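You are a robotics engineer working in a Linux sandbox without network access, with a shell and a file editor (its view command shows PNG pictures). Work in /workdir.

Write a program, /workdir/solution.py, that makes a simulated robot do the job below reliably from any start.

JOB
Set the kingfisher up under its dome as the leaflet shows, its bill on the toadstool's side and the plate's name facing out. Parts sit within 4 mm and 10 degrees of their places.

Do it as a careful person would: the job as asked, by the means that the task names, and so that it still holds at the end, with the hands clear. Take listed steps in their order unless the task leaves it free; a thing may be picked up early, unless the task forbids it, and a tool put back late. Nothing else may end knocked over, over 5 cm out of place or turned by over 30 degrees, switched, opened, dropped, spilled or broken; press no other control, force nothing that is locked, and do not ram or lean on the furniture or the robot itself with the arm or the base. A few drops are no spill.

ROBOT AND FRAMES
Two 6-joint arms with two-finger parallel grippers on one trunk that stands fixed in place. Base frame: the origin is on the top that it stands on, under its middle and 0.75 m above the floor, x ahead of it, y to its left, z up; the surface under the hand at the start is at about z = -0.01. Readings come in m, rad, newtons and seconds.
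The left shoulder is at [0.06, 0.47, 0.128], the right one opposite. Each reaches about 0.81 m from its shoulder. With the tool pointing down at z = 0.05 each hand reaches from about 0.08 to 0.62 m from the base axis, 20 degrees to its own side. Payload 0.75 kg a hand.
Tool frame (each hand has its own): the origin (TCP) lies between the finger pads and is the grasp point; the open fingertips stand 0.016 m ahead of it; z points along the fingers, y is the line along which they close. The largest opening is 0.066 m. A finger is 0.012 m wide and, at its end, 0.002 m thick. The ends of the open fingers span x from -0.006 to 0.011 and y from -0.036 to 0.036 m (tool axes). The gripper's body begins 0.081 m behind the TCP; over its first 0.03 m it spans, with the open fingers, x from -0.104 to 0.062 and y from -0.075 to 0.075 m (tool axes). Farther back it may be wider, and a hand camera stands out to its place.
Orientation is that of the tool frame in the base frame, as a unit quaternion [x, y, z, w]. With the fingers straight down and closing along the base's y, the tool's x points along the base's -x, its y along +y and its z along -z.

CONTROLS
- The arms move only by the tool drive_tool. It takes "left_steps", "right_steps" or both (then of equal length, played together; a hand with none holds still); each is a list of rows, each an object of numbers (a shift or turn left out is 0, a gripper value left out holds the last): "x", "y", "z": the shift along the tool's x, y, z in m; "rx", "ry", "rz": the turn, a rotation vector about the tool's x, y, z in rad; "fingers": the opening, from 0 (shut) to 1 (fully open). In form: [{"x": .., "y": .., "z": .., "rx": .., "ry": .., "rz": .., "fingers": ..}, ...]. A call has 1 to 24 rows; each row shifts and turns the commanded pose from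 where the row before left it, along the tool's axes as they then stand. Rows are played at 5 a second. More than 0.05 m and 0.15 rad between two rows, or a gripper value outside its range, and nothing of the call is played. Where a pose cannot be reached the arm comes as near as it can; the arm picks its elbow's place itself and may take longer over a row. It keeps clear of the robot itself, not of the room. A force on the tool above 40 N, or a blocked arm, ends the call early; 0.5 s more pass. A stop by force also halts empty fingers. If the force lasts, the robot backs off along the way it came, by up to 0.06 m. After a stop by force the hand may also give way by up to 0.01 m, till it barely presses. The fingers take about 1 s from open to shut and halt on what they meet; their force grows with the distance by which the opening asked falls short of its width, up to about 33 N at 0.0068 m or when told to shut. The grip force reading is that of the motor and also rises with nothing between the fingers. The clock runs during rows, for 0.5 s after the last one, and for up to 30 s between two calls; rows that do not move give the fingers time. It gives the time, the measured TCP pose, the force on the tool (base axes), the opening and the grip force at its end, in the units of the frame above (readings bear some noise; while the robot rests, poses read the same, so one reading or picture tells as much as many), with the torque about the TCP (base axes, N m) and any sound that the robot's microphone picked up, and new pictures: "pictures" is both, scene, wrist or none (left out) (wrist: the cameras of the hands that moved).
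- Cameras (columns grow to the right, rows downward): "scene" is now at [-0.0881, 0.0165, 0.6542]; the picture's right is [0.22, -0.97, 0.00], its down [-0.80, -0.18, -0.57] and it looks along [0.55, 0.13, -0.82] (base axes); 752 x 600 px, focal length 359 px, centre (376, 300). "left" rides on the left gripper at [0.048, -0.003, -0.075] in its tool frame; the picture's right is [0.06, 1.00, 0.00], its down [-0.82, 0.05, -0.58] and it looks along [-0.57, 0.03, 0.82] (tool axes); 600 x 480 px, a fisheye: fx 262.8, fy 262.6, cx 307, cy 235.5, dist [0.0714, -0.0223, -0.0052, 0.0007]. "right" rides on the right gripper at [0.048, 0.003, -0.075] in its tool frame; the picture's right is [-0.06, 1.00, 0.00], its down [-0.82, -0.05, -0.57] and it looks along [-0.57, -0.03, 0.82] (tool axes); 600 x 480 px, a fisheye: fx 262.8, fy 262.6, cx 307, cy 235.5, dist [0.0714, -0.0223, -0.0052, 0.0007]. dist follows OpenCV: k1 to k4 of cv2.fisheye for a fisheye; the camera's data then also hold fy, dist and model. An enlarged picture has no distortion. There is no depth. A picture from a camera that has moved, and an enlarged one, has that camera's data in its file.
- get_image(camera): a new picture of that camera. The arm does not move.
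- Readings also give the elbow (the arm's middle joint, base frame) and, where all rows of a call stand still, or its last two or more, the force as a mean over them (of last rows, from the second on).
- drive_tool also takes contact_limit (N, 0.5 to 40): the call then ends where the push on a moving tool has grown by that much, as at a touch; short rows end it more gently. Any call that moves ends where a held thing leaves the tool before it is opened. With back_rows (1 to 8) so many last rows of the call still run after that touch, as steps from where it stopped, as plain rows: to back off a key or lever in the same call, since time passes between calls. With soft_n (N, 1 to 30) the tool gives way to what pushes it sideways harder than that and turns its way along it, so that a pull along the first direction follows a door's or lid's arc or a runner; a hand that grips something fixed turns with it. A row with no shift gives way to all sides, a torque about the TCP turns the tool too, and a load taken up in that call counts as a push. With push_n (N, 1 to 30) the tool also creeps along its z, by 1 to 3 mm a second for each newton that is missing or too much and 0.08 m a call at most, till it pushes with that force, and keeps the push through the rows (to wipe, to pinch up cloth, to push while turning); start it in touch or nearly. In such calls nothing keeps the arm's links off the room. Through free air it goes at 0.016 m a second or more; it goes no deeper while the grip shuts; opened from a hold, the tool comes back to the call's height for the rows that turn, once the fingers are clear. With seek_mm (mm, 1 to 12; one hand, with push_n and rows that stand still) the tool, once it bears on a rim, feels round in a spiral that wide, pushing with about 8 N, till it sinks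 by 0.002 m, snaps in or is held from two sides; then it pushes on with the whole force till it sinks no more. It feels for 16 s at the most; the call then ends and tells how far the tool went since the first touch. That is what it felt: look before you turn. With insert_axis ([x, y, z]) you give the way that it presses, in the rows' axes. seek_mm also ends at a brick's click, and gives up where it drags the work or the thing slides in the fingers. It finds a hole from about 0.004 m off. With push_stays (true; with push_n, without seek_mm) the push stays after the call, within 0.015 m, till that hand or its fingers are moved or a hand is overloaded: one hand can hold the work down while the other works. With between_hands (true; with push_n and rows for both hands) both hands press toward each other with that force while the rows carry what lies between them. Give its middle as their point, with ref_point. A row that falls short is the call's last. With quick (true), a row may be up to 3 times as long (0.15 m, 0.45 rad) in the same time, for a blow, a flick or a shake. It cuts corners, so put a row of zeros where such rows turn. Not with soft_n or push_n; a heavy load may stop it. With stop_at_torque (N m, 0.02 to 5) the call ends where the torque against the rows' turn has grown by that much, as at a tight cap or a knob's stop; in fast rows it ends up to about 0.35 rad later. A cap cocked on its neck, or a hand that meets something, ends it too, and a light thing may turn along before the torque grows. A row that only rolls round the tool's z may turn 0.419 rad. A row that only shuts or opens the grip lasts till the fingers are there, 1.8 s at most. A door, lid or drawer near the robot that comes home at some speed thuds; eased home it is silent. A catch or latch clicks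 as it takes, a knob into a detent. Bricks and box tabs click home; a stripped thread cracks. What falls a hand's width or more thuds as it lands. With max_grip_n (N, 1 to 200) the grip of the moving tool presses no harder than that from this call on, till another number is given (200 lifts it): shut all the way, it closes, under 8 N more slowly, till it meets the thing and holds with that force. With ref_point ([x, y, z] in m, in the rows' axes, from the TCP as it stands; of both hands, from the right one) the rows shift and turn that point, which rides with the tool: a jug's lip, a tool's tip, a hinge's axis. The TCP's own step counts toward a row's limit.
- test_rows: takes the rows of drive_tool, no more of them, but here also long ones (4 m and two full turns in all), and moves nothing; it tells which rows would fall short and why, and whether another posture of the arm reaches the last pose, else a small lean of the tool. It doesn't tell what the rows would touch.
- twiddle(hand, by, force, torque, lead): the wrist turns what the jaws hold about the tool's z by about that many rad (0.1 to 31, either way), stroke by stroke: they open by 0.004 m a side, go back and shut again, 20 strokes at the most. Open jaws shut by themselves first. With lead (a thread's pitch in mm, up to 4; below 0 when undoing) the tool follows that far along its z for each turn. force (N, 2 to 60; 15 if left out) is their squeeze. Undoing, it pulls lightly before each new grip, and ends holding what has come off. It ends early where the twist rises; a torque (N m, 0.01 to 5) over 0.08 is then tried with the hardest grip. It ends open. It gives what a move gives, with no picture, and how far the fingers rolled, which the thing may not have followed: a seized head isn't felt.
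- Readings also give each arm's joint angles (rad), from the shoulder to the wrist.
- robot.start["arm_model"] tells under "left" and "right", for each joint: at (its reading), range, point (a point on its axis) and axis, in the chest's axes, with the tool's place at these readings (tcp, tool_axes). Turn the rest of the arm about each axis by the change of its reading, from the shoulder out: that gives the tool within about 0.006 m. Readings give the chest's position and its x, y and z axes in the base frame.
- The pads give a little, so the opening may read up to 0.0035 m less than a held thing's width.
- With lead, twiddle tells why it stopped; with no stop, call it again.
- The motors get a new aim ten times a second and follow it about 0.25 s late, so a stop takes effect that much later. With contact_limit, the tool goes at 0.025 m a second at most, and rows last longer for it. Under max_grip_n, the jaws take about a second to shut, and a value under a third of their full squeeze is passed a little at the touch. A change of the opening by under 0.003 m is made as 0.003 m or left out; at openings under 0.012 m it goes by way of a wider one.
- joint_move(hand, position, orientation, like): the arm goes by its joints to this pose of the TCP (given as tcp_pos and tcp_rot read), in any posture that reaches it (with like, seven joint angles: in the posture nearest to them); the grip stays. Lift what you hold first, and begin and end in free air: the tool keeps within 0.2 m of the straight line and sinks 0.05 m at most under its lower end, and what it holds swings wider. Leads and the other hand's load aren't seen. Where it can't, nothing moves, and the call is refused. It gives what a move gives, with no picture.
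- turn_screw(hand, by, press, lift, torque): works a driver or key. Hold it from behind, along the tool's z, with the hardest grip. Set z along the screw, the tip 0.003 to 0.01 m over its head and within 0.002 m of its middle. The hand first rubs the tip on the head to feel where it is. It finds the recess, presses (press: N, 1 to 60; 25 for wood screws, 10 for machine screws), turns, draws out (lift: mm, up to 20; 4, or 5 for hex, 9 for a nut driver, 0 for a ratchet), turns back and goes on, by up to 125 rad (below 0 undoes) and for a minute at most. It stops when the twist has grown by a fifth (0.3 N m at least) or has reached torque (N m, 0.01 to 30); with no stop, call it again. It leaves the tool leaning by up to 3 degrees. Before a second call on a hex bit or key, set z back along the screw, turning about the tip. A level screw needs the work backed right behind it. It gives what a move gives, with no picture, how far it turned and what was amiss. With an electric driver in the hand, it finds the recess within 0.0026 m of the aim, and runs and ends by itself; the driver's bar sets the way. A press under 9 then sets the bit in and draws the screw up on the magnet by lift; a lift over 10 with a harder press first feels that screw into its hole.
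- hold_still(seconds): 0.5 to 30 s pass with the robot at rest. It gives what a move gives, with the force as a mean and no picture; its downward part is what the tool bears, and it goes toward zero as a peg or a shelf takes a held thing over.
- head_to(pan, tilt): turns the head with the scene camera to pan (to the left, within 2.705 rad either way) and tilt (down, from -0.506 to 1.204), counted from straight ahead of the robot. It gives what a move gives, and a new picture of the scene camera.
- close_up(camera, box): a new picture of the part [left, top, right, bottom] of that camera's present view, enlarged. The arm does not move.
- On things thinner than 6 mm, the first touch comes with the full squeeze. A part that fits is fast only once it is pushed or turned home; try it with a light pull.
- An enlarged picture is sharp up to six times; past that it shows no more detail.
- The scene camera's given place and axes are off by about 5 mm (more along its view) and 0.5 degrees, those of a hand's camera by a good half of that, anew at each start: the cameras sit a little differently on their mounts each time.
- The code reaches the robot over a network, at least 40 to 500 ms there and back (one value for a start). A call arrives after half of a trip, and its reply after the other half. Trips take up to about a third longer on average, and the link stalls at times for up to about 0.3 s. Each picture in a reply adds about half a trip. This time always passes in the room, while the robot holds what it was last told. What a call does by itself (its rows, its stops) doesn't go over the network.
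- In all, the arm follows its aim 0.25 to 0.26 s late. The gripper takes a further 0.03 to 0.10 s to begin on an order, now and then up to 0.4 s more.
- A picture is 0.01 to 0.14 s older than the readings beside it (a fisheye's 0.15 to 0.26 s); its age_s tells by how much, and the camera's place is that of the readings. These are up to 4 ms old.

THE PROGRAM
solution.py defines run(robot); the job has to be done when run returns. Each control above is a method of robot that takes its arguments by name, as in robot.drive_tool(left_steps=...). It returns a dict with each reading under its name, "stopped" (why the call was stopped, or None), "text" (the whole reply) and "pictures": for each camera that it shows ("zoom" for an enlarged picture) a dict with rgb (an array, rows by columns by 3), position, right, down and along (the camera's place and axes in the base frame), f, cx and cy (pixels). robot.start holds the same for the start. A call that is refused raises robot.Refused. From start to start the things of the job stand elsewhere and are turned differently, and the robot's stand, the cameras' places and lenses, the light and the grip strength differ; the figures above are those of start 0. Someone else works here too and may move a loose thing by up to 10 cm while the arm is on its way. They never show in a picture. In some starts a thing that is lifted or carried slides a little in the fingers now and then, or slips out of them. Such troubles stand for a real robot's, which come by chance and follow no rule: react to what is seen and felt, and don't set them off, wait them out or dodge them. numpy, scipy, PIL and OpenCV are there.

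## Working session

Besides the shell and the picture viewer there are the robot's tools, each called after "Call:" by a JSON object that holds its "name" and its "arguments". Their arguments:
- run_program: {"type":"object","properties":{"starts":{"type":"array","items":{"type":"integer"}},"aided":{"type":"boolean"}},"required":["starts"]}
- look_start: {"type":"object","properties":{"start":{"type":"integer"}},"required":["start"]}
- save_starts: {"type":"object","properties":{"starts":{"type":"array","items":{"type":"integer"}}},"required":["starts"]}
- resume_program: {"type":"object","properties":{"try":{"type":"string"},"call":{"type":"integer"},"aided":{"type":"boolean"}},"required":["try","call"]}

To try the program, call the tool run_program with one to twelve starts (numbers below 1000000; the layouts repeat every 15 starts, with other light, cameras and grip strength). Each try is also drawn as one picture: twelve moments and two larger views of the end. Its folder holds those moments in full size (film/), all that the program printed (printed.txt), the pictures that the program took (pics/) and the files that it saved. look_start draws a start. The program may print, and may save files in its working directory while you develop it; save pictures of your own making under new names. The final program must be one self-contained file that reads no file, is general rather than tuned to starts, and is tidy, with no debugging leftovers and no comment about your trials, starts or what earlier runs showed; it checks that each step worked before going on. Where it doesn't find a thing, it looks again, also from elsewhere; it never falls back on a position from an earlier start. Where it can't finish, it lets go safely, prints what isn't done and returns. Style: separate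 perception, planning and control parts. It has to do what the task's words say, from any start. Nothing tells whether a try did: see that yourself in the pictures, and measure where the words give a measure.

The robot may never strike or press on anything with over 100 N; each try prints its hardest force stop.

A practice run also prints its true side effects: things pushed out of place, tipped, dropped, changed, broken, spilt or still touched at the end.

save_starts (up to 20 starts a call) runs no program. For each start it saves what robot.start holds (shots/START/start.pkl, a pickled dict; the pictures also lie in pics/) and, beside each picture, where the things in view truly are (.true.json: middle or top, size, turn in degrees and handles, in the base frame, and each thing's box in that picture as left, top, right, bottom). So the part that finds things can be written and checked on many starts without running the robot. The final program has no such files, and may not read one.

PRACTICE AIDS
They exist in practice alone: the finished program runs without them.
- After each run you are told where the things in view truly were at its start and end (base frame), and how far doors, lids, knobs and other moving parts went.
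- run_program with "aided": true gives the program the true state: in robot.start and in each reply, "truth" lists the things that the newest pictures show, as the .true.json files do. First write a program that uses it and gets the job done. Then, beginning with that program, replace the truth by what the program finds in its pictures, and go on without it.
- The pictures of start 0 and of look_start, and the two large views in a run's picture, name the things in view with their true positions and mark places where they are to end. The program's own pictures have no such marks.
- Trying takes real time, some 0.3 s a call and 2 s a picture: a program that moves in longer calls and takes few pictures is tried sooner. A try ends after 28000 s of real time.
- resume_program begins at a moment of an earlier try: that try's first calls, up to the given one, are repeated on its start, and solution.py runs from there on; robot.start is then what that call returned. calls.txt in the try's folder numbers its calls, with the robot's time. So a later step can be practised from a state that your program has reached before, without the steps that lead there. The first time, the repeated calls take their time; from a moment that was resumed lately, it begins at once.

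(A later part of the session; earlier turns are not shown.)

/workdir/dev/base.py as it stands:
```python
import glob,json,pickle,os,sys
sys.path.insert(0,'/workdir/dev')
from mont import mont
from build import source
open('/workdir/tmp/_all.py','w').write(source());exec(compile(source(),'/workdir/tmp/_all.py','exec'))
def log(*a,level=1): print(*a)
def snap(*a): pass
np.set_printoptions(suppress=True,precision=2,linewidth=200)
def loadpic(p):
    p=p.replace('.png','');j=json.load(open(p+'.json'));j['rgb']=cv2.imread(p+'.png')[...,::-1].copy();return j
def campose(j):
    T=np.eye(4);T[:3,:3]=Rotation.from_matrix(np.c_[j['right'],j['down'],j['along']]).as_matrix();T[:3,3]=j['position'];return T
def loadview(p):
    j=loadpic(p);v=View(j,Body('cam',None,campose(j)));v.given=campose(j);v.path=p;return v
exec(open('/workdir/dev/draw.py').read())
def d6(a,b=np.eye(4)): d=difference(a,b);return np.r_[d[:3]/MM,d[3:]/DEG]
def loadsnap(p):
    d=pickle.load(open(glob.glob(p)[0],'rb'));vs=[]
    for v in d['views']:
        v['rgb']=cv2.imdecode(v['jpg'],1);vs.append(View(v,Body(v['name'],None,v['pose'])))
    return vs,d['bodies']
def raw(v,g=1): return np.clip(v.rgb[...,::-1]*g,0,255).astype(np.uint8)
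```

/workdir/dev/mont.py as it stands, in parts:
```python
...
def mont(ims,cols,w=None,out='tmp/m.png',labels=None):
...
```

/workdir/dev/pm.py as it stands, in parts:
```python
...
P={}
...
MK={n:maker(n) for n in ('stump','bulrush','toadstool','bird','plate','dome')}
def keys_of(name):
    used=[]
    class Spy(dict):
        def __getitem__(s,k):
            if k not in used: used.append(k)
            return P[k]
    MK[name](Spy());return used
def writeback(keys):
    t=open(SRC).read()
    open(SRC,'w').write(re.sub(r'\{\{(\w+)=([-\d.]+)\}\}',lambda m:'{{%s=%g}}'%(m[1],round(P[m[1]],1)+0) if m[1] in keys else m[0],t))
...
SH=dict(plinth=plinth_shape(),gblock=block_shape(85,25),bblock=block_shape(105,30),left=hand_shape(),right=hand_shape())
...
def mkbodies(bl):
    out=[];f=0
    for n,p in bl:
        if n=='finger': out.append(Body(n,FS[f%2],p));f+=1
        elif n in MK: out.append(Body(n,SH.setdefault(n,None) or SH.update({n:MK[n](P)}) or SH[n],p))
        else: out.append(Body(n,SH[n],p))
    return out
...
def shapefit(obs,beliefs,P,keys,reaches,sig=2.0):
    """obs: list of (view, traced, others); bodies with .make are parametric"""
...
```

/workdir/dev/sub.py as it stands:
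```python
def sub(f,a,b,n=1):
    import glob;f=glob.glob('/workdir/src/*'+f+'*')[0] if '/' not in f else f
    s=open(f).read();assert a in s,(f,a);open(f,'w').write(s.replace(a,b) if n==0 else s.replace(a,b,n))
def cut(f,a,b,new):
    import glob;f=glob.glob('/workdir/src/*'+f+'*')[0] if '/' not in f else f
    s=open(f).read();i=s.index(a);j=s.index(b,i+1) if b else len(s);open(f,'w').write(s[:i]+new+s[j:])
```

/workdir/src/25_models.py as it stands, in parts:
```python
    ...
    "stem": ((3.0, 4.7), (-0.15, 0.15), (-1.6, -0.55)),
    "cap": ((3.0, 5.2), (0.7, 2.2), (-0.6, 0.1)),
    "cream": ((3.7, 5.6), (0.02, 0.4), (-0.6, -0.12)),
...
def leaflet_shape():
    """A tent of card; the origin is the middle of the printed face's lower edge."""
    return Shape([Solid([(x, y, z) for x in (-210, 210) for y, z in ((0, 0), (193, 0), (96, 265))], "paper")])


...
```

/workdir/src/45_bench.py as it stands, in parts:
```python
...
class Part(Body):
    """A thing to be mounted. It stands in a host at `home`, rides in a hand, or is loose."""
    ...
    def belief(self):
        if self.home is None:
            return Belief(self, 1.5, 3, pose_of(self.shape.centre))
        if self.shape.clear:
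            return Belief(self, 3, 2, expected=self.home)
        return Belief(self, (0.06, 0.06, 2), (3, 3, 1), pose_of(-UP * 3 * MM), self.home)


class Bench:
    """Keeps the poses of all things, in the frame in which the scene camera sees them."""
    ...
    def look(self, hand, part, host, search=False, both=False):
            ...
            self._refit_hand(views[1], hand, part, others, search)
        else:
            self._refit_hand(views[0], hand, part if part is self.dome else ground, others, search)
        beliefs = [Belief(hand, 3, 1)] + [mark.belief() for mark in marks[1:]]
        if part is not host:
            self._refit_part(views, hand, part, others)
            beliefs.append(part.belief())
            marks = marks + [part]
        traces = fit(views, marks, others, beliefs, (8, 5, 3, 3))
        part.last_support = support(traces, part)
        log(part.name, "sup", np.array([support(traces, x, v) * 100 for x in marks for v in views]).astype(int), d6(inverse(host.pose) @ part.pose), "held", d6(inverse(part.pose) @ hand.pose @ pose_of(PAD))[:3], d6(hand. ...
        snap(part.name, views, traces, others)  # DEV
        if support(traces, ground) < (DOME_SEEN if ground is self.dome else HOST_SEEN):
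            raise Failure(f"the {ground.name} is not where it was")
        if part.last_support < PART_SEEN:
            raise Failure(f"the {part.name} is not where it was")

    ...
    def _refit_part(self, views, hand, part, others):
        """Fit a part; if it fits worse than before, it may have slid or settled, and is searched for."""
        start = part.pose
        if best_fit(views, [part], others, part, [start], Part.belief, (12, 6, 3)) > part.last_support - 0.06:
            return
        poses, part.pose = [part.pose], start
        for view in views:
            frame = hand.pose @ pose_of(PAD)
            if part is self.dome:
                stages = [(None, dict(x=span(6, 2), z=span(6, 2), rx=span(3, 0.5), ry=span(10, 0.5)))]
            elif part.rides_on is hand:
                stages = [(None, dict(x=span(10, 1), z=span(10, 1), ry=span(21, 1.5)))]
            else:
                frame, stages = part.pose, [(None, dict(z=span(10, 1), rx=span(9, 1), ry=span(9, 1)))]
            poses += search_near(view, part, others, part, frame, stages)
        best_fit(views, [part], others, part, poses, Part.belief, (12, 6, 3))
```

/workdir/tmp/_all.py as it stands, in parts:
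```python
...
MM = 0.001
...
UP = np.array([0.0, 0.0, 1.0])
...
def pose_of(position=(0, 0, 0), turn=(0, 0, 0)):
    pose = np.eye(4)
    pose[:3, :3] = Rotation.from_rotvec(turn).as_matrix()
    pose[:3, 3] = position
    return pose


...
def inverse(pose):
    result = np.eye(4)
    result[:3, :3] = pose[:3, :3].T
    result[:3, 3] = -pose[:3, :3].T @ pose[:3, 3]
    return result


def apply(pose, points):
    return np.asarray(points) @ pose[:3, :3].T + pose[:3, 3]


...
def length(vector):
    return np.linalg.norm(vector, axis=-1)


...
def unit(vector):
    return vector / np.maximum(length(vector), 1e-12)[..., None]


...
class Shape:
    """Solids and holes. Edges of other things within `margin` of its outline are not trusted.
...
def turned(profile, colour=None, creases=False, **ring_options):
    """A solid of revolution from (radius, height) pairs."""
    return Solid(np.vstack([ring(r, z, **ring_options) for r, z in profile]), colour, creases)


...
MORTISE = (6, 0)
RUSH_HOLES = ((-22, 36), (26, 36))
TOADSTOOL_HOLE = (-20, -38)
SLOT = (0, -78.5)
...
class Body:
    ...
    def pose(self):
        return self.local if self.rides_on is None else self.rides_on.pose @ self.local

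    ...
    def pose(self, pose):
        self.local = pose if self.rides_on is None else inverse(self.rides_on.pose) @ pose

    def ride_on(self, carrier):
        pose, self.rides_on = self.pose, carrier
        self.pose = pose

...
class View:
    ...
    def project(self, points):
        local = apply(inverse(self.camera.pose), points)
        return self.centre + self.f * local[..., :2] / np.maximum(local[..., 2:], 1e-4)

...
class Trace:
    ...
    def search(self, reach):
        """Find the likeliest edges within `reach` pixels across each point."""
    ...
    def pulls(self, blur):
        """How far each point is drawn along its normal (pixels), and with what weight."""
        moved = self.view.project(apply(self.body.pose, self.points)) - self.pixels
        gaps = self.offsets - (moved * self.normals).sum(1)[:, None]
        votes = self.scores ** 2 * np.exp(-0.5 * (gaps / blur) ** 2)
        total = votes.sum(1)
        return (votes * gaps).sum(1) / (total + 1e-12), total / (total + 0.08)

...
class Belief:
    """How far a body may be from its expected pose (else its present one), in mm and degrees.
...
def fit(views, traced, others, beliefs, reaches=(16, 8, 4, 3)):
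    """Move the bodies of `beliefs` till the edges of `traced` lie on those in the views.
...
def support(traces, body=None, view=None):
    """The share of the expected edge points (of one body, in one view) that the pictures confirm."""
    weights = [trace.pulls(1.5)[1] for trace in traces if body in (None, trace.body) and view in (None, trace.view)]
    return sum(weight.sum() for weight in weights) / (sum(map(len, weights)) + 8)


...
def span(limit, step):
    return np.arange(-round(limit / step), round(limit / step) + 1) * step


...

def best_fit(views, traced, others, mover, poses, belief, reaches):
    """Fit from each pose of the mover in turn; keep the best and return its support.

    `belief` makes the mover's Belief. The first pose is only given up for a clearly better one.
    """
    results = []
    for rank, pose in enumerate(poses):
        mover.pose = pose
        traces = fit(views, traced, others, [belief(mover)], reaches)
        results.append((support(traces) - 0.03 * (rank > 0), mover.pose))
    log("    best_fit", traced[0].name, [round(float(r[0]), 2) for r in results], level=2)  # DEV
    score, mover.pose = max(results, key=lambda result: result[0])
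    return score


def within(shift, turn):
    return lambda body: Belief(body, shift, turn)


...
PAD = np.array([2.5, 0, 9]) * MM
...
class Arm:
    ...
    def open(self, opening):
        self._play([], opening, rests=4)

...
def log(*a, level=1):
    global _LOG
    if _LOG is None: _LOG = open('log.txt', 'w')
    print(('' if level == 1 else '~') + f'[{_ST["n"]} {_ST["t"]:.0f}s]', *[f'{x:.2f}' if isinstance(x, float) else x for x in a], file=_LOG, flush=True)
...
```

```bash
cd /workdir && cat dev/pm.py dev/sn.py dev/mont.py; python3 - <<'EOF'
import cv2,glob,numpy as np
fs=[glob.glob(f'runs/{r}/snap/{c:04d}_*.jpg')[0] for r,c in (('021_start8',161),('021_start8',163),('021_start11',191),('021_start14',295),('017_start5',215),('021_start16',166))]
ims=[cv2.imread(f) for f in fs];ims=[cv2.resize(i,(int(i.shape[1]*450/i.shape[0]),450)) for i in ims]
r=[np.hstack(ims[:3]),np.hstack(ims[3:])];w=max(x.shape[1] for x in r)
cv2.imwrite('tmp/m.png',np.vstack([np.pad(x,((0,0),(0,w-x.shape[1]),(0,0))) for x in r]))
EOF
```

```text
from base import *
import base,re
SRC='/workdir/src/25_models.py'
_t=open(SRC).read()
P={}
for k,v in re.findall(r'\{\{(\w+)=([-\d.]+)\}\}',_t): P.setdefault(k,float(v))
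_ns=dict(vars(base));exec(re.sub(r'\{\{(\w+)=([-\d.]+)\}\}',r"_P['\1']",_t),_ns)
def maker(name):
    def mk(p): _ns['_P']=p;return _ns[name+'_shape']()
    return mk
MK={n:maker(n) for n in ('stump','bulrush','toadstool','bird','plate','dome')}
def keys_of(name):
    used=[]
    class Spy(dict):
        def __getitem__(s,k):
            if k not in used: used.append(k)
            return P[k]
    MK[name](Spy());return used
def writeback(keys):
    t=open(SRC).read()
    open(SRC,'w').write(re.sub(r'\{\{(\w+)=([-\d.]+)\}\}',lambda m:'{{%s=%g}}'%(m[1],round(P[m[1]],1)+0) if m[1] in keys else m[0],t))
def pbody(name,pose,on=None):
    b=Body(name,MK[name](P),pose,on);b.make=MK[name];return b
SH=dict(plinth=plinth_shape(),gblock=block_shape(85,25),bblock=block_shape(105,30),left=hand_shape(),right=hand_shape())
SH['upper arm']=link_shape(25,(0,330));SH['forearm']=link_shape(32,(-30,325));FS=[finger_shape(1),finger_shape(-1)]
def mkbodies(bl):
    out=[];f=0
    for n,p in bl:
        if n=='finger': out.append(Body(n,FS[f%2],p));f+=1
        elif n in MK: out.append(Body(n,SH.setdefault(n,None) or SH.update({n:MK[n](P)}) or SH[n],p))
        else: out.append(Body(n,SH[n],p))
    return out
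def ortho(v,pose,x0,x1,y0,y1,s,plane='xy',z=0,grid=10,gamma=0.6):
    X,Y=np.meshgrid(np.arange(x0,x1,1/s),np.arange(y1,y0,-1/s));Z=np.full_like(X,z)
    Pn=dict(xy=(X,Y,Z),xz=(X,Z,Y),yz=(Z,X,Y))[plane]
    px=v.project(apply(pose,np.stack(Pn,-1)*MM)).astype(np.float32)
    im=cv2.remap(v.rgb,px,None,cv2.INTER_CUBIC);im=(255*(np.clip(im,0,255)/255)**gamma).astype(np.uint8)[...,::-1].copy()
    if grid:
        for x in range(int(np.ceil(x0/grid))*grid,int(x1),grid):
            cv2.putText(im,str(x),(int((x-x0)*s)-6,im.shape[0]-3),0,0.33,(255,255,255))
            for y in range(int(np.ceil(y0/grid))*grid,int(y1),grid):
                cv2.drawMarker(im,(int(round((x-x0)*s)),int(round((y1-y)*s))),(255,255,0),0,3)
                if x-grid<x0: cv2.putText(im,str(y),(0,int((y1-y)*s)+3),0,0.33,(255,255,255))
    return im
from scipy.spatial import cKDTree
_oi=Edges.__init__
def _ni(self,starts,ends,*a):
    _oi(self,starts,ends,*a)
    spans=ends-starts;spacing=max(0.5*MM,np.ptp(starts,axis=0).max()/80);counts=np.ceil(length(spans)/spacing).astype(int)
    e=np.repeat(np.arange(len(spans)),counts);self._s=starts[e];self._e=ends[e];self._t=np.concatenate([(np.arange(n)+.5)/n for n in counts])
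Edges.__init__=_ni
def corners_of(sh): return [s.corners for s in sh.solids if s.colour]+[h.corners for h in sh.holes]
def shapefit(obs,beliefs,P,keys,reaches,sig=2.0):
    """obs: list of (view, traced, others); bodies with .make are parametric"""
    free=[b.body for b in beliefs];P0=dict(P)
    bodies={id(b):b for _,t,o in obs for b in t+o}.values()
    for reach in reaches:
        D={}
        for mk in {b.make for b in bodies if hasattr(b,'make')}:
            sh=mk(P);c0=corners_of(sh);used=set()
            class Spy(dict):
                def __getitem__(s,k): used.add(k);return P[k]
            mk(Spy())
            D[mk]=(sh,c0,{k:[(a-b)/0.01 for a,b in zip(corners_of(mk({**P,k:P[k]+0.01})),c0)] for k in keys if k in used})
        for b in bodies:
            if hasattr(b,'make'): b.shape=D[b.make][0]
        trs=[Trace(v,b,t+o) for v,t,o in obs for b in t];trs=[t for t in trs if len(t.points)]
        for t in trs:
            t.search(reach);t.dp=np.zeros((len(t.points),3,len(keys)))
            if hasattr(t.body,'make'):
                sh,c0,dc=D[t.body.make]
                for g in np.unique(t.group):
                    m=t.group==g;E=sh.traced[g];i=cKDTree(E.points).query(t.points[m])[1];kd=cKDTree(c0[g])
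                    a=kd.query(E._s[i])[1];b=kd.query(E._e[i])[1];tt=E._t[i][:,None]
                    for k in dc: t.dp[m,:,keys.index(k)]=dc[k][g][a]*(1-tt)+dc[k][g][b]*tt
        n=6*len(free)
        for blur in np.geomspace(0.6*reach,max(0.2*reach,0.8),8):
            N=np.zeros((n+len(keys),)*2);r=np.zeros(n+len(keys))
            for t in trs:
                pull,w=t.pulls(blur);fr=[i for i,b in enumerate(free) if b in t.body.chain() or b in t.view.camera.chain()]
                cam=t.view.camera;ro=cam.rides_on;cam.ride_on(None);own=t.slopes([t.body])[:,:3]@t.body.pose[:3,:3];cam.ride_on(ro)
                if cam in t.body.chain():
                    own=t.slopes([t.body])[:,:3]@t.body.pose[:3,:3]
                S=np.einsum('ni,nik->nk',own,t.dp)
                if fr: S=np.c_[t.slopes([free[i] for i in fr]),S]
                ix=np.array([6*i+j for i in fr for j in range(6)]+list(range(n,n+len(keys))),int)
                W=S.T*w/(0.5+blur)**2;N[np.ix_(ix,ix)]+=W@S;r[ix]+=W@pull
            for i,b in enumerate(beliefs):
                e,S=b.terms();s=slice(6*i,6*i+6);N[s,s]+=S.T@S;r[s]-=S.T@e
            for i,k in enumerate(keys): N[n+i,n+i]+=1/sig**2;r[n+i]-=(P[k]-P0[k])/sig**2
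            x=np.linalg.solve(N,r)
            for b,s in sorted(zip(free,x[:n].reshape(-1,6)),key=lambda p:-len(p[0].chain())): b.pose=nudged(b.pose,s[:3],s[3:])
            for i,k in enumerate(keys): P[k]+=x[n+i]
            for t in trs: t.points=t.points+t.dp@x[n:]
    sd=np.sqrt(np.diag(np.linalg.inv(N)))[n:]
    print(', '.join(f'{k}={P[k]:.2f}'+('?' if s>0.3 else '') for k,s in zip(keys,sd)))
    return trs
import sys,glob,cv2,numpy as np
# usage: sn.py RUN height n1 n2 ...
run=sorted(glob.glob(f'/workdir/runs/{sys.argv[1]}*/'))[-1];h=int(sys.argv[2]);ims=[]
for n in sys.argv[3:]:
    for f in sorted(glob.glob(f'{run}snap/{int(n):04d}_*.jpg'))[:1]:
        i=cv2.imread(f);i=cv2.resize(i,(int(i.shape[1]*h/i.shape[0]),h),interpolation=cv2.INTER_AREA);cv2.putText(i,n,(4,18),0,.6,(255,255,255),2);ims.append(i)
rows=[[]]
for i in ims:
    if sum(x.shape[1] for x in rows[-1])+i.shape[1]>1700 and rows[-1]: rows.append([])
    rows[-1].append(i)
rows=[np.hstack(r) for r in rows];W=max(r.shape[1] for r in rows)
cv2.imwrite('/workdir/tmp/m.png',np.vstack([np.pad(r,((0,0),(0,W-r.shape[1]),(0,0))) for r in rows]))
import sys,cv2,numpy as np
def mont(ims,cols,w=None,out='tmp/m.png',labels=None):
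    ims=[cv2.imread(i) if isinstance(i,str) else i for i in ims]
    w=w or ims[0].shape[1]
    h=int(ims[0].shape[0]*w/ims[0].shape[1])
    ims=[cv2.resize(i,(w,h),interpolation=cv2.INTER_AREA) for i in ims]
    if labels:
        for i,l in zip(ims,labels): cv2.putText(i,str(l),(3,14),0,0.45,(0,255,255),1)
    while len(ims)%cols: ims.append(np.zeros_like(ims[0]))
    cv2.imwrite(out,np.vstack([np.hstack(ims[i:i+cols]) for i in range(0,len(ims),cols)]))
if __name__=='__main__':
    mont(sys.argv[3:],int(sys.argv[1]),int(sys.argv[2]),labels=[s.split('/')[-1] for s in sys.argv[3:]])
```

View /workdir/tmp/m.png

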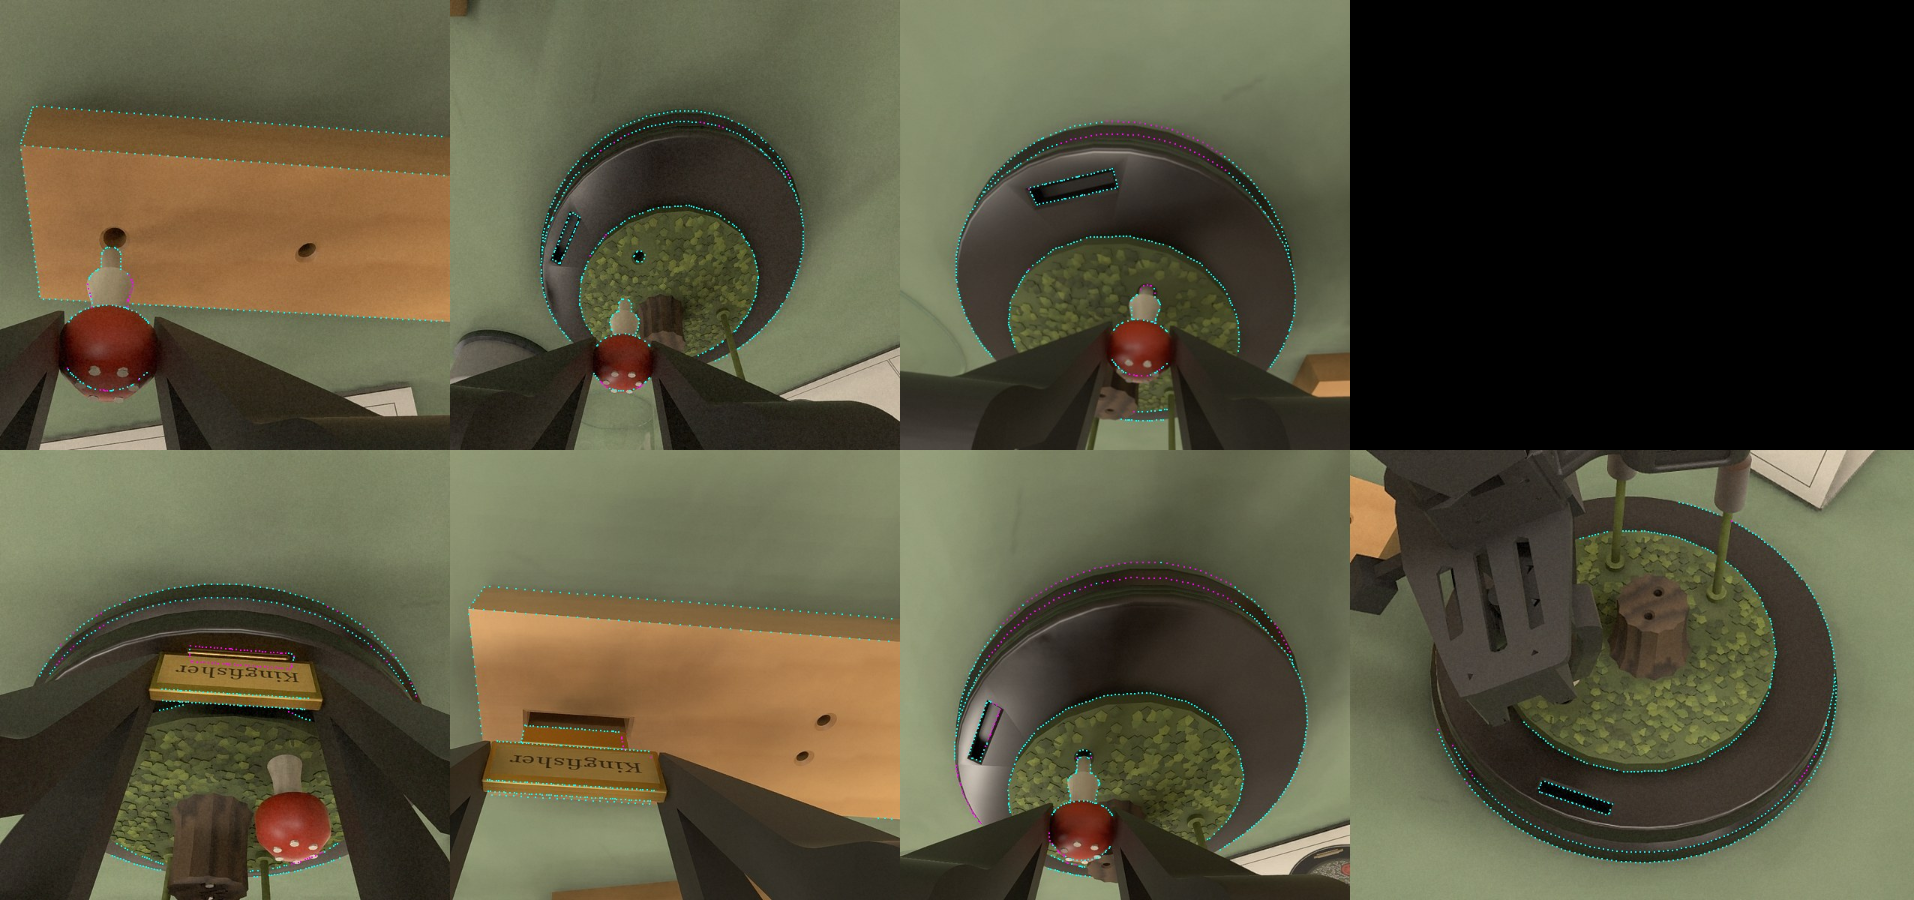

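```bash
cd /workdir && for x in "021_start8 161" "021_start11 191" "021_start14 295" "017_start5 215" "021_start13 154" "021_start13 248" "017_start4 78"; do set -- $x; grep "^~\[$2 .*best_fit" runs/$1/log.txt | sed 's/.*best_fit//' | tr '\n' ' '; echo; done; cat > tmp/refit.py <<'EOF'
import sys;sys.path.insert(0,'dev')
from pm import *
import pm
SH.update({'groundwork block':SH['gblock'],'bird block':SH['bblock'],'leaflet':leaflet_shape()})
def looks(run):
    L=[l for l in open(run+'/log.txt') if l[0]!='~'];out=[]
    for i,l in enumerate(L):
        if ' sup ' in l:
            t=l.split('] ',1)[1];n=t.split(' sup')[0];op=float(re.search(r'\] ([\d.]+) \[',t)[1]);W=dict(stump=28.6,bulrush=12,toadstool=22.7,bird=22,plate=45,dome=27).get(n,0)
            nx=L[i+1] if i+1<len(L) else '';z=float(re.findall(r'\[([^\]]*)\]',t)[1].split()[2])
            out.append(dict(run=run,call=int(l[1:].split()[0]),name=n,held=op<W+4,kind='line' if 'line 2.5' in nx else 'done' if 'RESULT' in nx and 'True' in nx else 'lower' if 'lower' in nx else '',z=z))
    for a,b in zip(out,out[1:]):
        if b['held'] and not a['held']: a['kind']='grip';b['kind']='lift'
        if b['kind']=='done': a['kind']='in'
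    return out
def load(k):
    vs,bl=loadsnap(f"{k['run']}/snap/{k['call']:04d}_*.pkl");B=mkbodies(bl);hand=[b for b in B if b.name==vs[0].camera.name][0]
    part=min((b for b in B if b.name==k['name']),key=lambda b:length(apply(b.pose,b.shape.corners[b.shape.corners[:,2].argmax()])-apply(hand.pose,PAD+UP*.045*(k['kind']=='done'))))
    return vs,B,part,hand
ALL=lambda *rs:[k for r in rs for d in sorted(glob.glob(f'runs/{r}*')) for k in looks(d)]
if __name__=='__main__':
  for name in sys.argv[1].split(','):
    obs=[];bel=[];seen=set()
    for k in ALL('017','021'):
        if k['name']!=name or k['kind'] not in('grip','done','line') or (k['run'],k['kind']) in seen: continue
        seen.add((k['run'],k['kind']));vs,B,part,hand=load(k);part.make=MK[name]
        oth=[b for b in B if b is not part and length((b.pose-part.pose)[:3,3])<.35]
        obs+=[(v,[part],oth) for v in vs]
        if k['kind']=='line': bel.append(Belief(part,1,2,pose_of(part.shape.centre)))
        else:
            host=min((b for b in B if b.name in(('stump',) if name=='bird' and k['kind']=='done' else ('plinth',) if k['kind']=='done' else ('bird block',) if name in('stump','bird','plate') else ('groundwork block',))),key=lambda b:0)
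            loc=inverse(host.pose)@part.pose;loc[2,3]=(32 if host.name=='stump' else -7 if name=='plate' and k['kind']=='done' else 0)*MM;part.pose=host.pose@loc
            bel.append(Belief(part,(.15,.15,.3),(1,2 if name=='bird' else 1,1),pose_of(-UP*3*MM)))
    keys=keys_of(name);print(name,len(obs),', '.join(f'{k}={P[k]:g}' for k in keys))
    tr=shapefit(obs,bel,P,keys,(6,4,3,3),sig=.5);print(support(tr))
    if len(sys.argv)>2: writeback(keys)
EOF
sed -i 's/round(P\[m\[1\]\],1)/round(P[m[1]],2)/' dev/pm.py; sed -i 's/"cap": ((3.0, 5.2), (0.7, 2.2), (-0.6, 0.1))/"cap": ((3.0, 5.2), (0.45, 2.2), (-0.5, 0.1))/' src/25_models.py; grep -n "def toadstool" -A7 src/25_models.py; grep -n "def plate_" -A3 src/25_models.py; time python3 tmp/refit.py toadstool,plate,stump,bulrush
```

```text
 groundwork block [0.88]  toadstool [0.57] 
 plinth [0.75]  toadstool [0.6] 
 plinth [0.6]  plate [0.79]  plate [0.78, 0.78, 0.82, 0.81] 
 bird block [0.85]  plate [0.85] 
 groundwork block [0.85]  toadstool [0.49]  toadstool [0.5, 0.25, 0.45, 0.43] 
 bird block [0.86]  plate [0.24]  plate [0.26, 0.81, 0.81, 0.64] 
 plinth [0.86, 0.83, 0.83, 0.83]  stump [0.84] 
68:def toadstool_shape():
69-    cap = [({{t_r0=9.2}}, {{t_z0=18}}), ({{t_r1=11.5}}, 20), ({{t_r2=11.9}}, 23), ({{t_r3=11.7}}, 27), ({{t_r4=8.5}}, 31), ({{t_r5=3.3}}, 34)]
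70-    return Shape([turned([({{t_p0=1.9}}, -15), ({{t_p=3}}, {{t_pz=-13.3}}), ({{t_p=3}}, 0)], "cream"),
71-                  turned([({{t_s0=6.5}}, 0), ({{t_s1=5}}, {{t_sz=6.6}})], "cream"),
72-                  turned([({{t_s1=5}}, {{t_sz=6.6}}), ({{t_s2=4.7}}, {{t_z0=18}})], "cream"),
73-                  turned(cap, "cap")], margin=0.5, ragged=True, lathed=True)
74-
75-
94:def plate_shape():
95-    return Shape([box((-{{p_x=22.7}}, {{p_x=22.7}}), (-{{p_y=1.9}}, {{p_y=1.9}}), ({{p_z0=0.2}}, {{p_z1=17.9}}), "brass", True),
96-                  box((-{{p_tx=15}}, {{p_tx=15}}), (-{{p_ty=1.9}}, {{p_ty=1.9}}), ({{p_tz=-9.3}}, {{p_z0=0.2}}), "brass")], margin=0.5)
97-
toadstool 60 t_r0=9.2, t_z0=18, t_r1=11.5, t_r2=11.9, t_r3=11.7, t_r4=8.5, t_r5=3.3, t_p0=1.9, t_p=3, t_pz=-13.3, t_s0=6.5, t_s1=5, t_sz=6.6, t_s2=4.7
t_r0=9.20?, t_z0=18.00?, t_r1=11.56, t_r2=12.03, t_r3=11.75, t_r4=8.50?, t_r5=3.30?, t_p0=1.89?, t_p=2.98, t_pz=-13.27?, t_s0=6.57, t_s1=5.01?, t_sz=6.60?, t_s2=4.70?
0.653377535326669
plate 56 p_x=22.7, p_y=1.9, p_z0=0.2, p_z1=17.9, p_tx=15, p_ty=1.9, p_tz=-9.3
p_x=22.70?, p_y=1.83, p_z0=0.70?, p_z1=17.57?, p_tx=14.92?, p_ty=2.26, p_tz=-9.45?
0.8317662573123775
stump 60 s_r0=18.7, s_r1=15.8, s_z1=6.6, s_r2=15.8, s_tx=8, s_ty=4.9, s_tz=-14.9, s_hr=1.7, s_hz=30.9
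s_r0=18.79, s_r1=15.24, s_z1=7.12?, s_r2=15.62, s_tx=8.01?, s_ty=4.87?, s_tz=-14.88?, s_hr=1.76, s_hz=30.66
0.8560173713212034
bulrush 60 r_p0=1.3, r_p=2, r_pz=-13.5, r_c=4.4, r_cz=3.8, r_s0=2, r_s1=2, r_z0=66.3, r_h0=4.1, r_h=6.4, r_z1=69, r_z2=96.8, r_h3=2.9, r_z3=101, r_t=0.8, r_z4=109.7
r_p0=1.45, r_p=1.98, r_pz=-13.51?, r_c=4.36, r_cz=4.06, r_s0=2.05, r_s1=2.00, r_z0=66.30?, r_h0=4.10?, r_h=6.50, r_z1=69.01?, r_z2=96.76?, r_h3=2.90?, r_z3=101.00?, r_t=0.80?, r_z4=109.70?
0.7186476267814305
real	0m9.774s
user	0m9.239s
sys	0m0.899s
```

```bash
cd /workdir && cat dev/draw.py; cat > tmp/crop.py <<'EOF'
import sys;sys.path.insert(0,'tmp')
from refit import *
def crop(v,part,B,size=400,over=True):
    px=v.project(apply(part.pose,part.shape.corners));c=(px.min(0)+px.max(0))/2;h=np.ptp(px,axis=0).max()*.58;s=size/2/h
    M=np.array([[s,0,size/2-s*c[0]],[0,s,size/2-s*c[1]]]);im=cv2.warpAffine(v.rgb,M,(size,size),flags=cv2.INTER_CUBIC)
    im=(255*(np.clip(im,0,255)/255)**.7).astype(np.uint8)[...,::-1].copy()
    if over:
      for t in fit([v],[part],B,[],(3,)):
        for p,w in zip(t.pixels,t.pulls(1.5)[1]): cv2.circle(im,tuple(int(round(x)) for x in M@np.r_[p,1]),1,(255,255,0) if w>.5 else (255,0,255),-1)
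    return im
if __name__=='__main__':
    ims=[]
    for a in sys.argv[1:]:
        r,n,kind,vi=a.split(':');k=[k for k in ALL(r) if k['name']==n and (k['kind']==kind or str(k['call'])==kind)][0]
        vs,B,part,hand=load(k);ims.append(crop(vs[int(vi)],part,B))
    mont(ims,4)
EOF
python3 tmp/crop.py 021_start16:toadstool:grip:0 021_start8:toadstool:line:0 021_start6:toadstool:done:0 021_start12:toadstool:line:0 021_start16:plate:lift:0 021_start15:plate:line:0 021_start14:plate:line:0 021_start14:plate:295:0
```

```text
def draw(view,traces,scale=1,crop=None,gain=1.0):
    im=np.clip(255*(view.rgb[...,::-1]*gain/255)**0.8,0,255).astype(np.uint8)
    im=cv2.resize(im,None,fx=scale,fy=scale,interpolation=cv2.INTER_CUBIC)
    for t in traces:
        if t.view is not view: continue
        px=view.project(apply(t.body.pose,t.points));w=t.pulls(1.5)[1] if hasattr(t,'scores') else np.ones(len(px))
        for p,k in zip(px,w):
            x,y=((p+0.5)*scale-0.5).astype(int)
            if 0<=x<im.shape[1]-1 and 0<=y<im.shape[0]-1: im[y:y+2,x:x+2]=(255,255,0) if k>0.4 else (255,0,255)
    if crop is not None: im=im[int(crop[1]*scale):int(crop[3]*scale),int(crop[0]*scale):int(crop[2]*scale)]
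    return im
```

View /workdir/tmp/m.png

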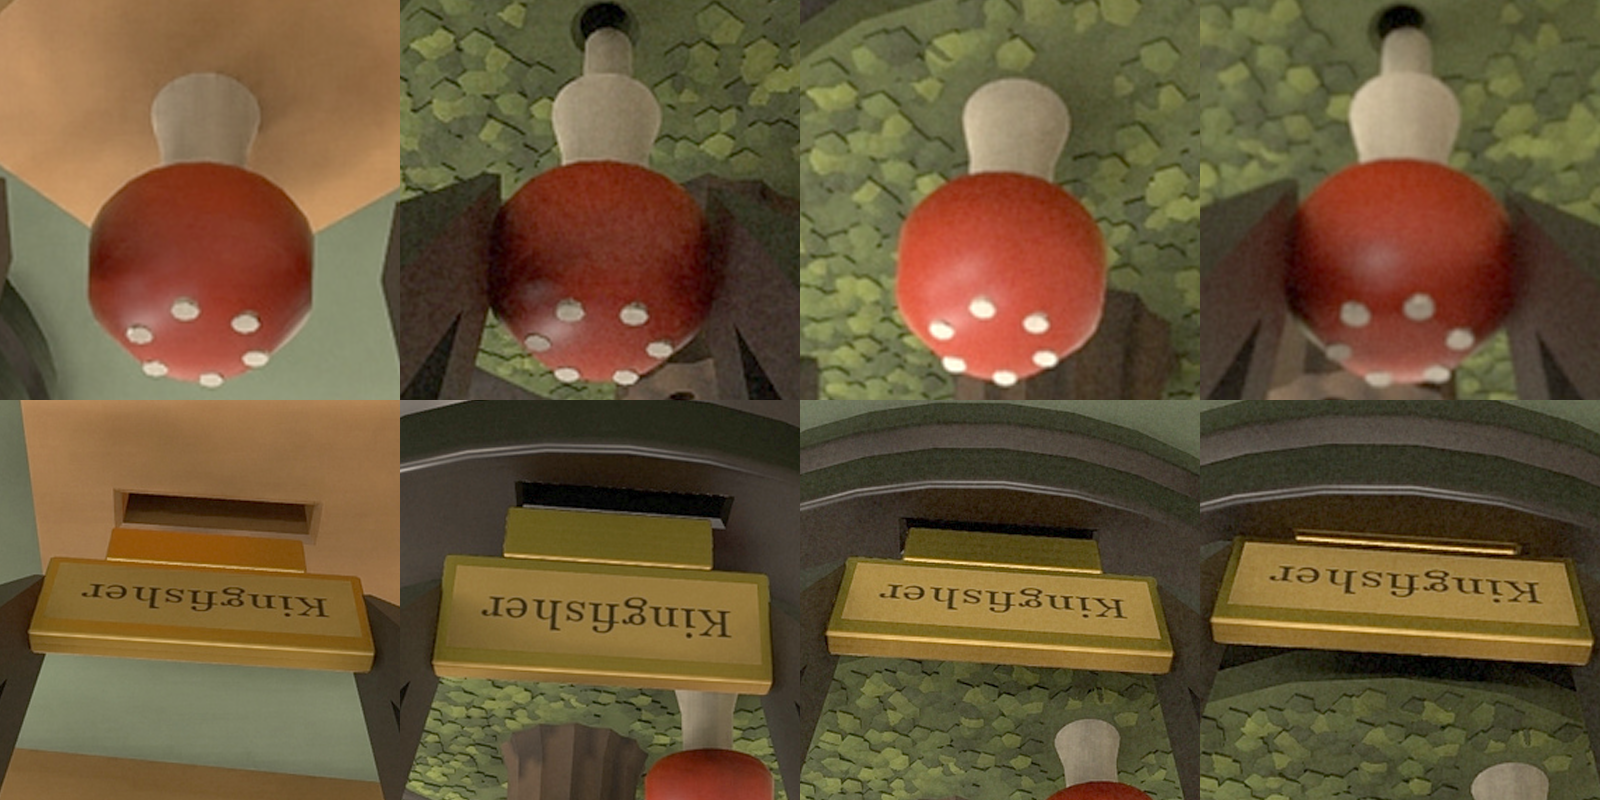

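```bash
cd /workdir && sed -i 's/^    return vs,B,part,hand/    vs[0].camera.ride_on(hand);return vs,B,part,hand/' tmp/refit.py && cp src/25_models.py tmp/25_old.py && python3 tmp/refit.py toadstool,plate,stump,bulrush w | awk 'NR%3!=1' && python3 tmp/crop.py 021_start16:toadstool:grip:0 021_start8:toadstool:line:0 021_start6:toadstool:done:0 021_start12:toadstool:line:0 021_start16:plate:lift:0 021_start15:plate:line:0 021_start12:stump:line:0 021_start14:stump:line:0
```

```text
t_r0=9.20?, t_z0=18.00?, t_r1=11.71, t_r2=11.85, t_r3=11.74, t_r4=8.83, t_r5=3.30?, t_p0=1.80, t_p=3.04, t_pz=-13.01, t_s0=6.57, t_s1=5.07, t_sz=6.44?, t_s2=4.79?
0.6469366986061494
p_x=22.76, p_y=1.49, p_z0=0.25, p_z1=18.43, p_tx=14.95, p_ty=1.50, p_tz=-9.14
0.8888763486119048
s_r0=18.75, s_r1=15.03, s_z1=8.86, s_r2=15.62, s_tx=7.91, s_ty=4.94, s_tz=-14.87?, s_hr=1.76, s_hz=30.88
0.8130804843680663
r_p0=1.41, r_p=1.97, r_pz=-13.90, r_c=4.37, r_cz=3.96, r_s0=1.99, r_s1=2.04, r_z0=66.44?, r_h0=4.21?, r_h=6.41, r_z1=68.96, r_z2=96.89, r_h3=2.84, r_z3=101.08, r_t=0.80, r_z4=109.78
0.8310384694657161
```

View /workdir/tmp/m.png

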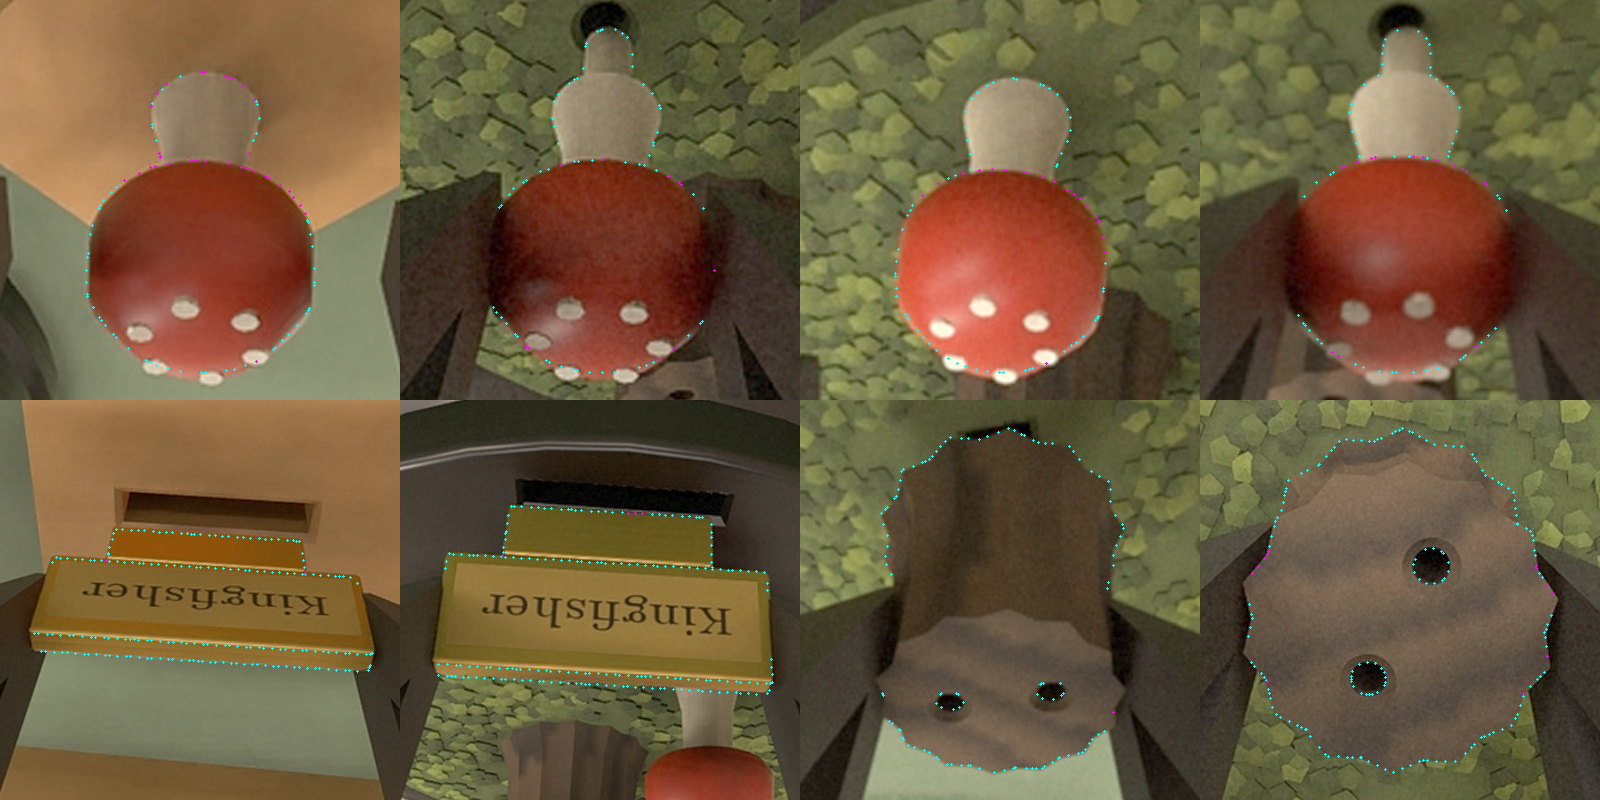

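```bash
cd /workdir && python3 - <<'EOF'
import sys,re;sys.path.insert(0,'dev')
from sub import *
sub('25_','(0.45, 2.2), (-0.5, 0.1)','(0.65, 2.2), (-1.1, 0.1)')
cut('25_','    cap = [({{t_r0','    return Shape([turned([({{t_p0','''    """The crown of the cap is left untraced, as its spots blur the outline."""
    brim = [({{t_r0=9.2}}, 18), ({{t_r1=11.7}}, 20), ({{t_r2=11.85}}, 23), ({{t_r3=11.74}}, 27), ({{t_r4=10.3}}, 29)]
    crown = [brim[-1], (8.8, 31), (3.3, 34.5)]
''')
sub('25_','{{t_z0=18}}','18')
sub('25_','turned(cap, "cap")]','turned(brim, "cap"), turned(crown)]')
cut('35_','def best_fit','def within','''def best_fit(views, traced, others, mover, poses, belief, reaches, toll=0.0):
    """Fit from each pose of the mover in turn; keep the best and return its support.

    `belief` makes the mover's Belief. The first pose is only given up for a clearly better one,
    and each millimetre away from it costs a `toll` of support.
    """
    results = []
    for rank, pose in enumerate(poses):
        mover.pose = pose
        found = support(fit(views, traced, others, [belief(mover)], reaches))
        away = length(apply(mover.pose - poses[0], mover.shape.centre)) / MM
        results.append((found - 0.03 * (rank > 0) - toll * away, found, mover.pose))
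    log("    best_fit", traced[0].name, [round(float(r[0]), 2) for r in results], level=2)  # DEV
    _, found, mover.pose = max(results, key=lambda result: result[0])
    return found


''')
cut('45_','        start = part.pose\n        if best_fit','        for view in views:','''        start = part.pose
        if best_fit(views, [part], others, part, [start], Part.belief, (6, 4, 3)) > part.last_support - 0.05:
            return
        poses, part.pose = [start, part.pose], start
''')
sub('45_','''        best_fit(views, [part], others, part, poses, Part.belief, (12, 6, 3))''','''        best_fit(views, [part], others, part, poses, Part.belief, (6, 4, 3), toll=0.012)''')
sub('45_','''                stages = [(None, dict(x=span(10, 1), z=span(10, 1), ry=span(21, 1.5)))]''','''                stages = [(None, dict(x=span(10, 1), y=span(1.5, 0.75), z=span(14, 2), ry=span(21, 1.5)))]''')
sub('45_','''stages = [(None, dict(x=span(6, 2), z=span(6, 2), rx''','''stages = [(None, dict(x=span(10, 2), z=span(10, 2), rx''')
sub('45_','beliefs, (8, 5, 3, 3))','beliefs, (6, 4, 3))')
EOF
python3 tmp/refit.py toadstool w | tail -2; python3 tmp/refit.py bird | tail -1
cat > tmp/replay.py <<'EOF'
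import sys,time;sys.path.insert(0,'tmp')
from refit import *
base.log=lambda *a,level=1:None
class S: dome=None
for name in sys.argv[1].split(','):
    K=[k for k in ALL(*sys.argv[2:]) if k['name']==name];J=[];sup=[];t0=time.time();Z=[]
    for k in K:
        if not k['held'] and k['kind']!='grip': continue
        vs,B,p,hand=load(k);B.remove(p);part=Part(name,p.shape);part.pose=p.pose;part.ride_on(hand);S.dome=part if name=='dome' else None
        if k['kind']=='grip': loc=part.local;last=support(fit(vs,[part],B,[],(3,)));continue
        part.local=loc;part.last_support=last;Bench._refit_part(S,vs,hand,part,B)
        last=support(fit(vs,[part],B,[part.belief()],(6,4,3)));sup.append(last)
        j=(apply(part.local,part.shape.centre)-apply(loc,part.shape.centre))/MM;J.append(length(j[::2]));loc=part.local
        if J[-1]>2: print('  ',k['run'][5:],k['call'],k['kind'],j.round(1),round(last,2))
        if k['kind']=='in' and name!='bird':
            tip=UP*part.shape.corners[:,2].min();o=(apply(inverse(B[0].pose)@part.pose,tip)-tip)/MM
            c=np.array([(*x,0) for x in (MORTISE,*RUSH_HOLES,TOADSTOOL_HOLE)]+[(*SLOT,-7)]);o-=c[length(c-o).argmin()]
            d=unit((apply(inverse(B[0].pose),part.pose[:3,3])-apply(inverse(B[0].pose),vs[0].camera.pose[:3,3]))[:2]);Z.append((o[:2]@d,d[0]*o[1]-d[1]*o[0],o[2]))
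    print(name,len(J),'jump',np.percentile(J,[50,90,99]),'sup',np.percentile(sup,[0,10,50]),'in',np.mean(Z,0) if Z else '',np.std(Z,0) if Z else '',round(time.time()-t0))
EOF
python3 tmp/replay.py toadstool,plate,stump,bird 017 021
```

```text
t_r0=9.20?, t_r1=11.65, t_r2=11.84, t_r3=11.72, t_r4=10.32, t_p0=1.76, t_p=3.06, t_pz=-12.99, t_s0=6.57, t_s1=5.11, t_sz=6.29?, t_s2=4.85?
0.7663032487544624
0.6474803572291162Traceback (most recent call last):
  File "/workdir/tmp/replay.py", line 11, in <module>
    part.local=loc;part.last_support=last;Bench._refit_part(S,vs,hand,part,B)
                                          ~~~~~~~~~~~~~~~~~^^^^^^^^^^^^^^^^^^
  File "/workdir/tmp/_all.py", line 1074, in _refit_part
    poses += search_near(view, part, others, part, frame, stages)
             ~~~~~~~~~~~^^^^^^^^^^^^^^^^^^^^^^^^^^^^^^^^^^^^^^^^^
  File "/workdir/tmp/_all.py", line 773, in search_near
    for move, _ in edges.best(Trace(view, body, others), moves_in(body.pose @ frame, **ranges), 3, group):
                   ~~~~~~~~~~^^^^^^^^^^^^^^^^^^^^^^^^^^^^^^^^^^^^^^^^^^^^^^^^^^^^^^^^^^^^^^^^^^^^^^^^^^^^
  File "/workdir/tmp/_all.py", line 671, in best
    found = sample(self.field, pixels)
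  File "/workdir/tmp/_all.py", line 648, in sample
    return cv2.remap(image, pixels.astype(np.float32), None, cv2.INTER_LINEAR)
           ~~~~~~~~~^^^^^^^^^^^^^^^^^^^^^^^^^^^^^^^^^^^^^^^^^^^^^^^^^^^^^^^^^^
cv2.error: OpenCV(4.12.0) /io/opencv/modules/imgproc/src/imgwarp.cpp:1713: error: (-215:Assertion failed) dst.cols < SHRT_MAX && dst.rows < SHRT_MAX && src.cols < SHRT_MAX && src.rows < SHRT_MAX in function 'remap'
```

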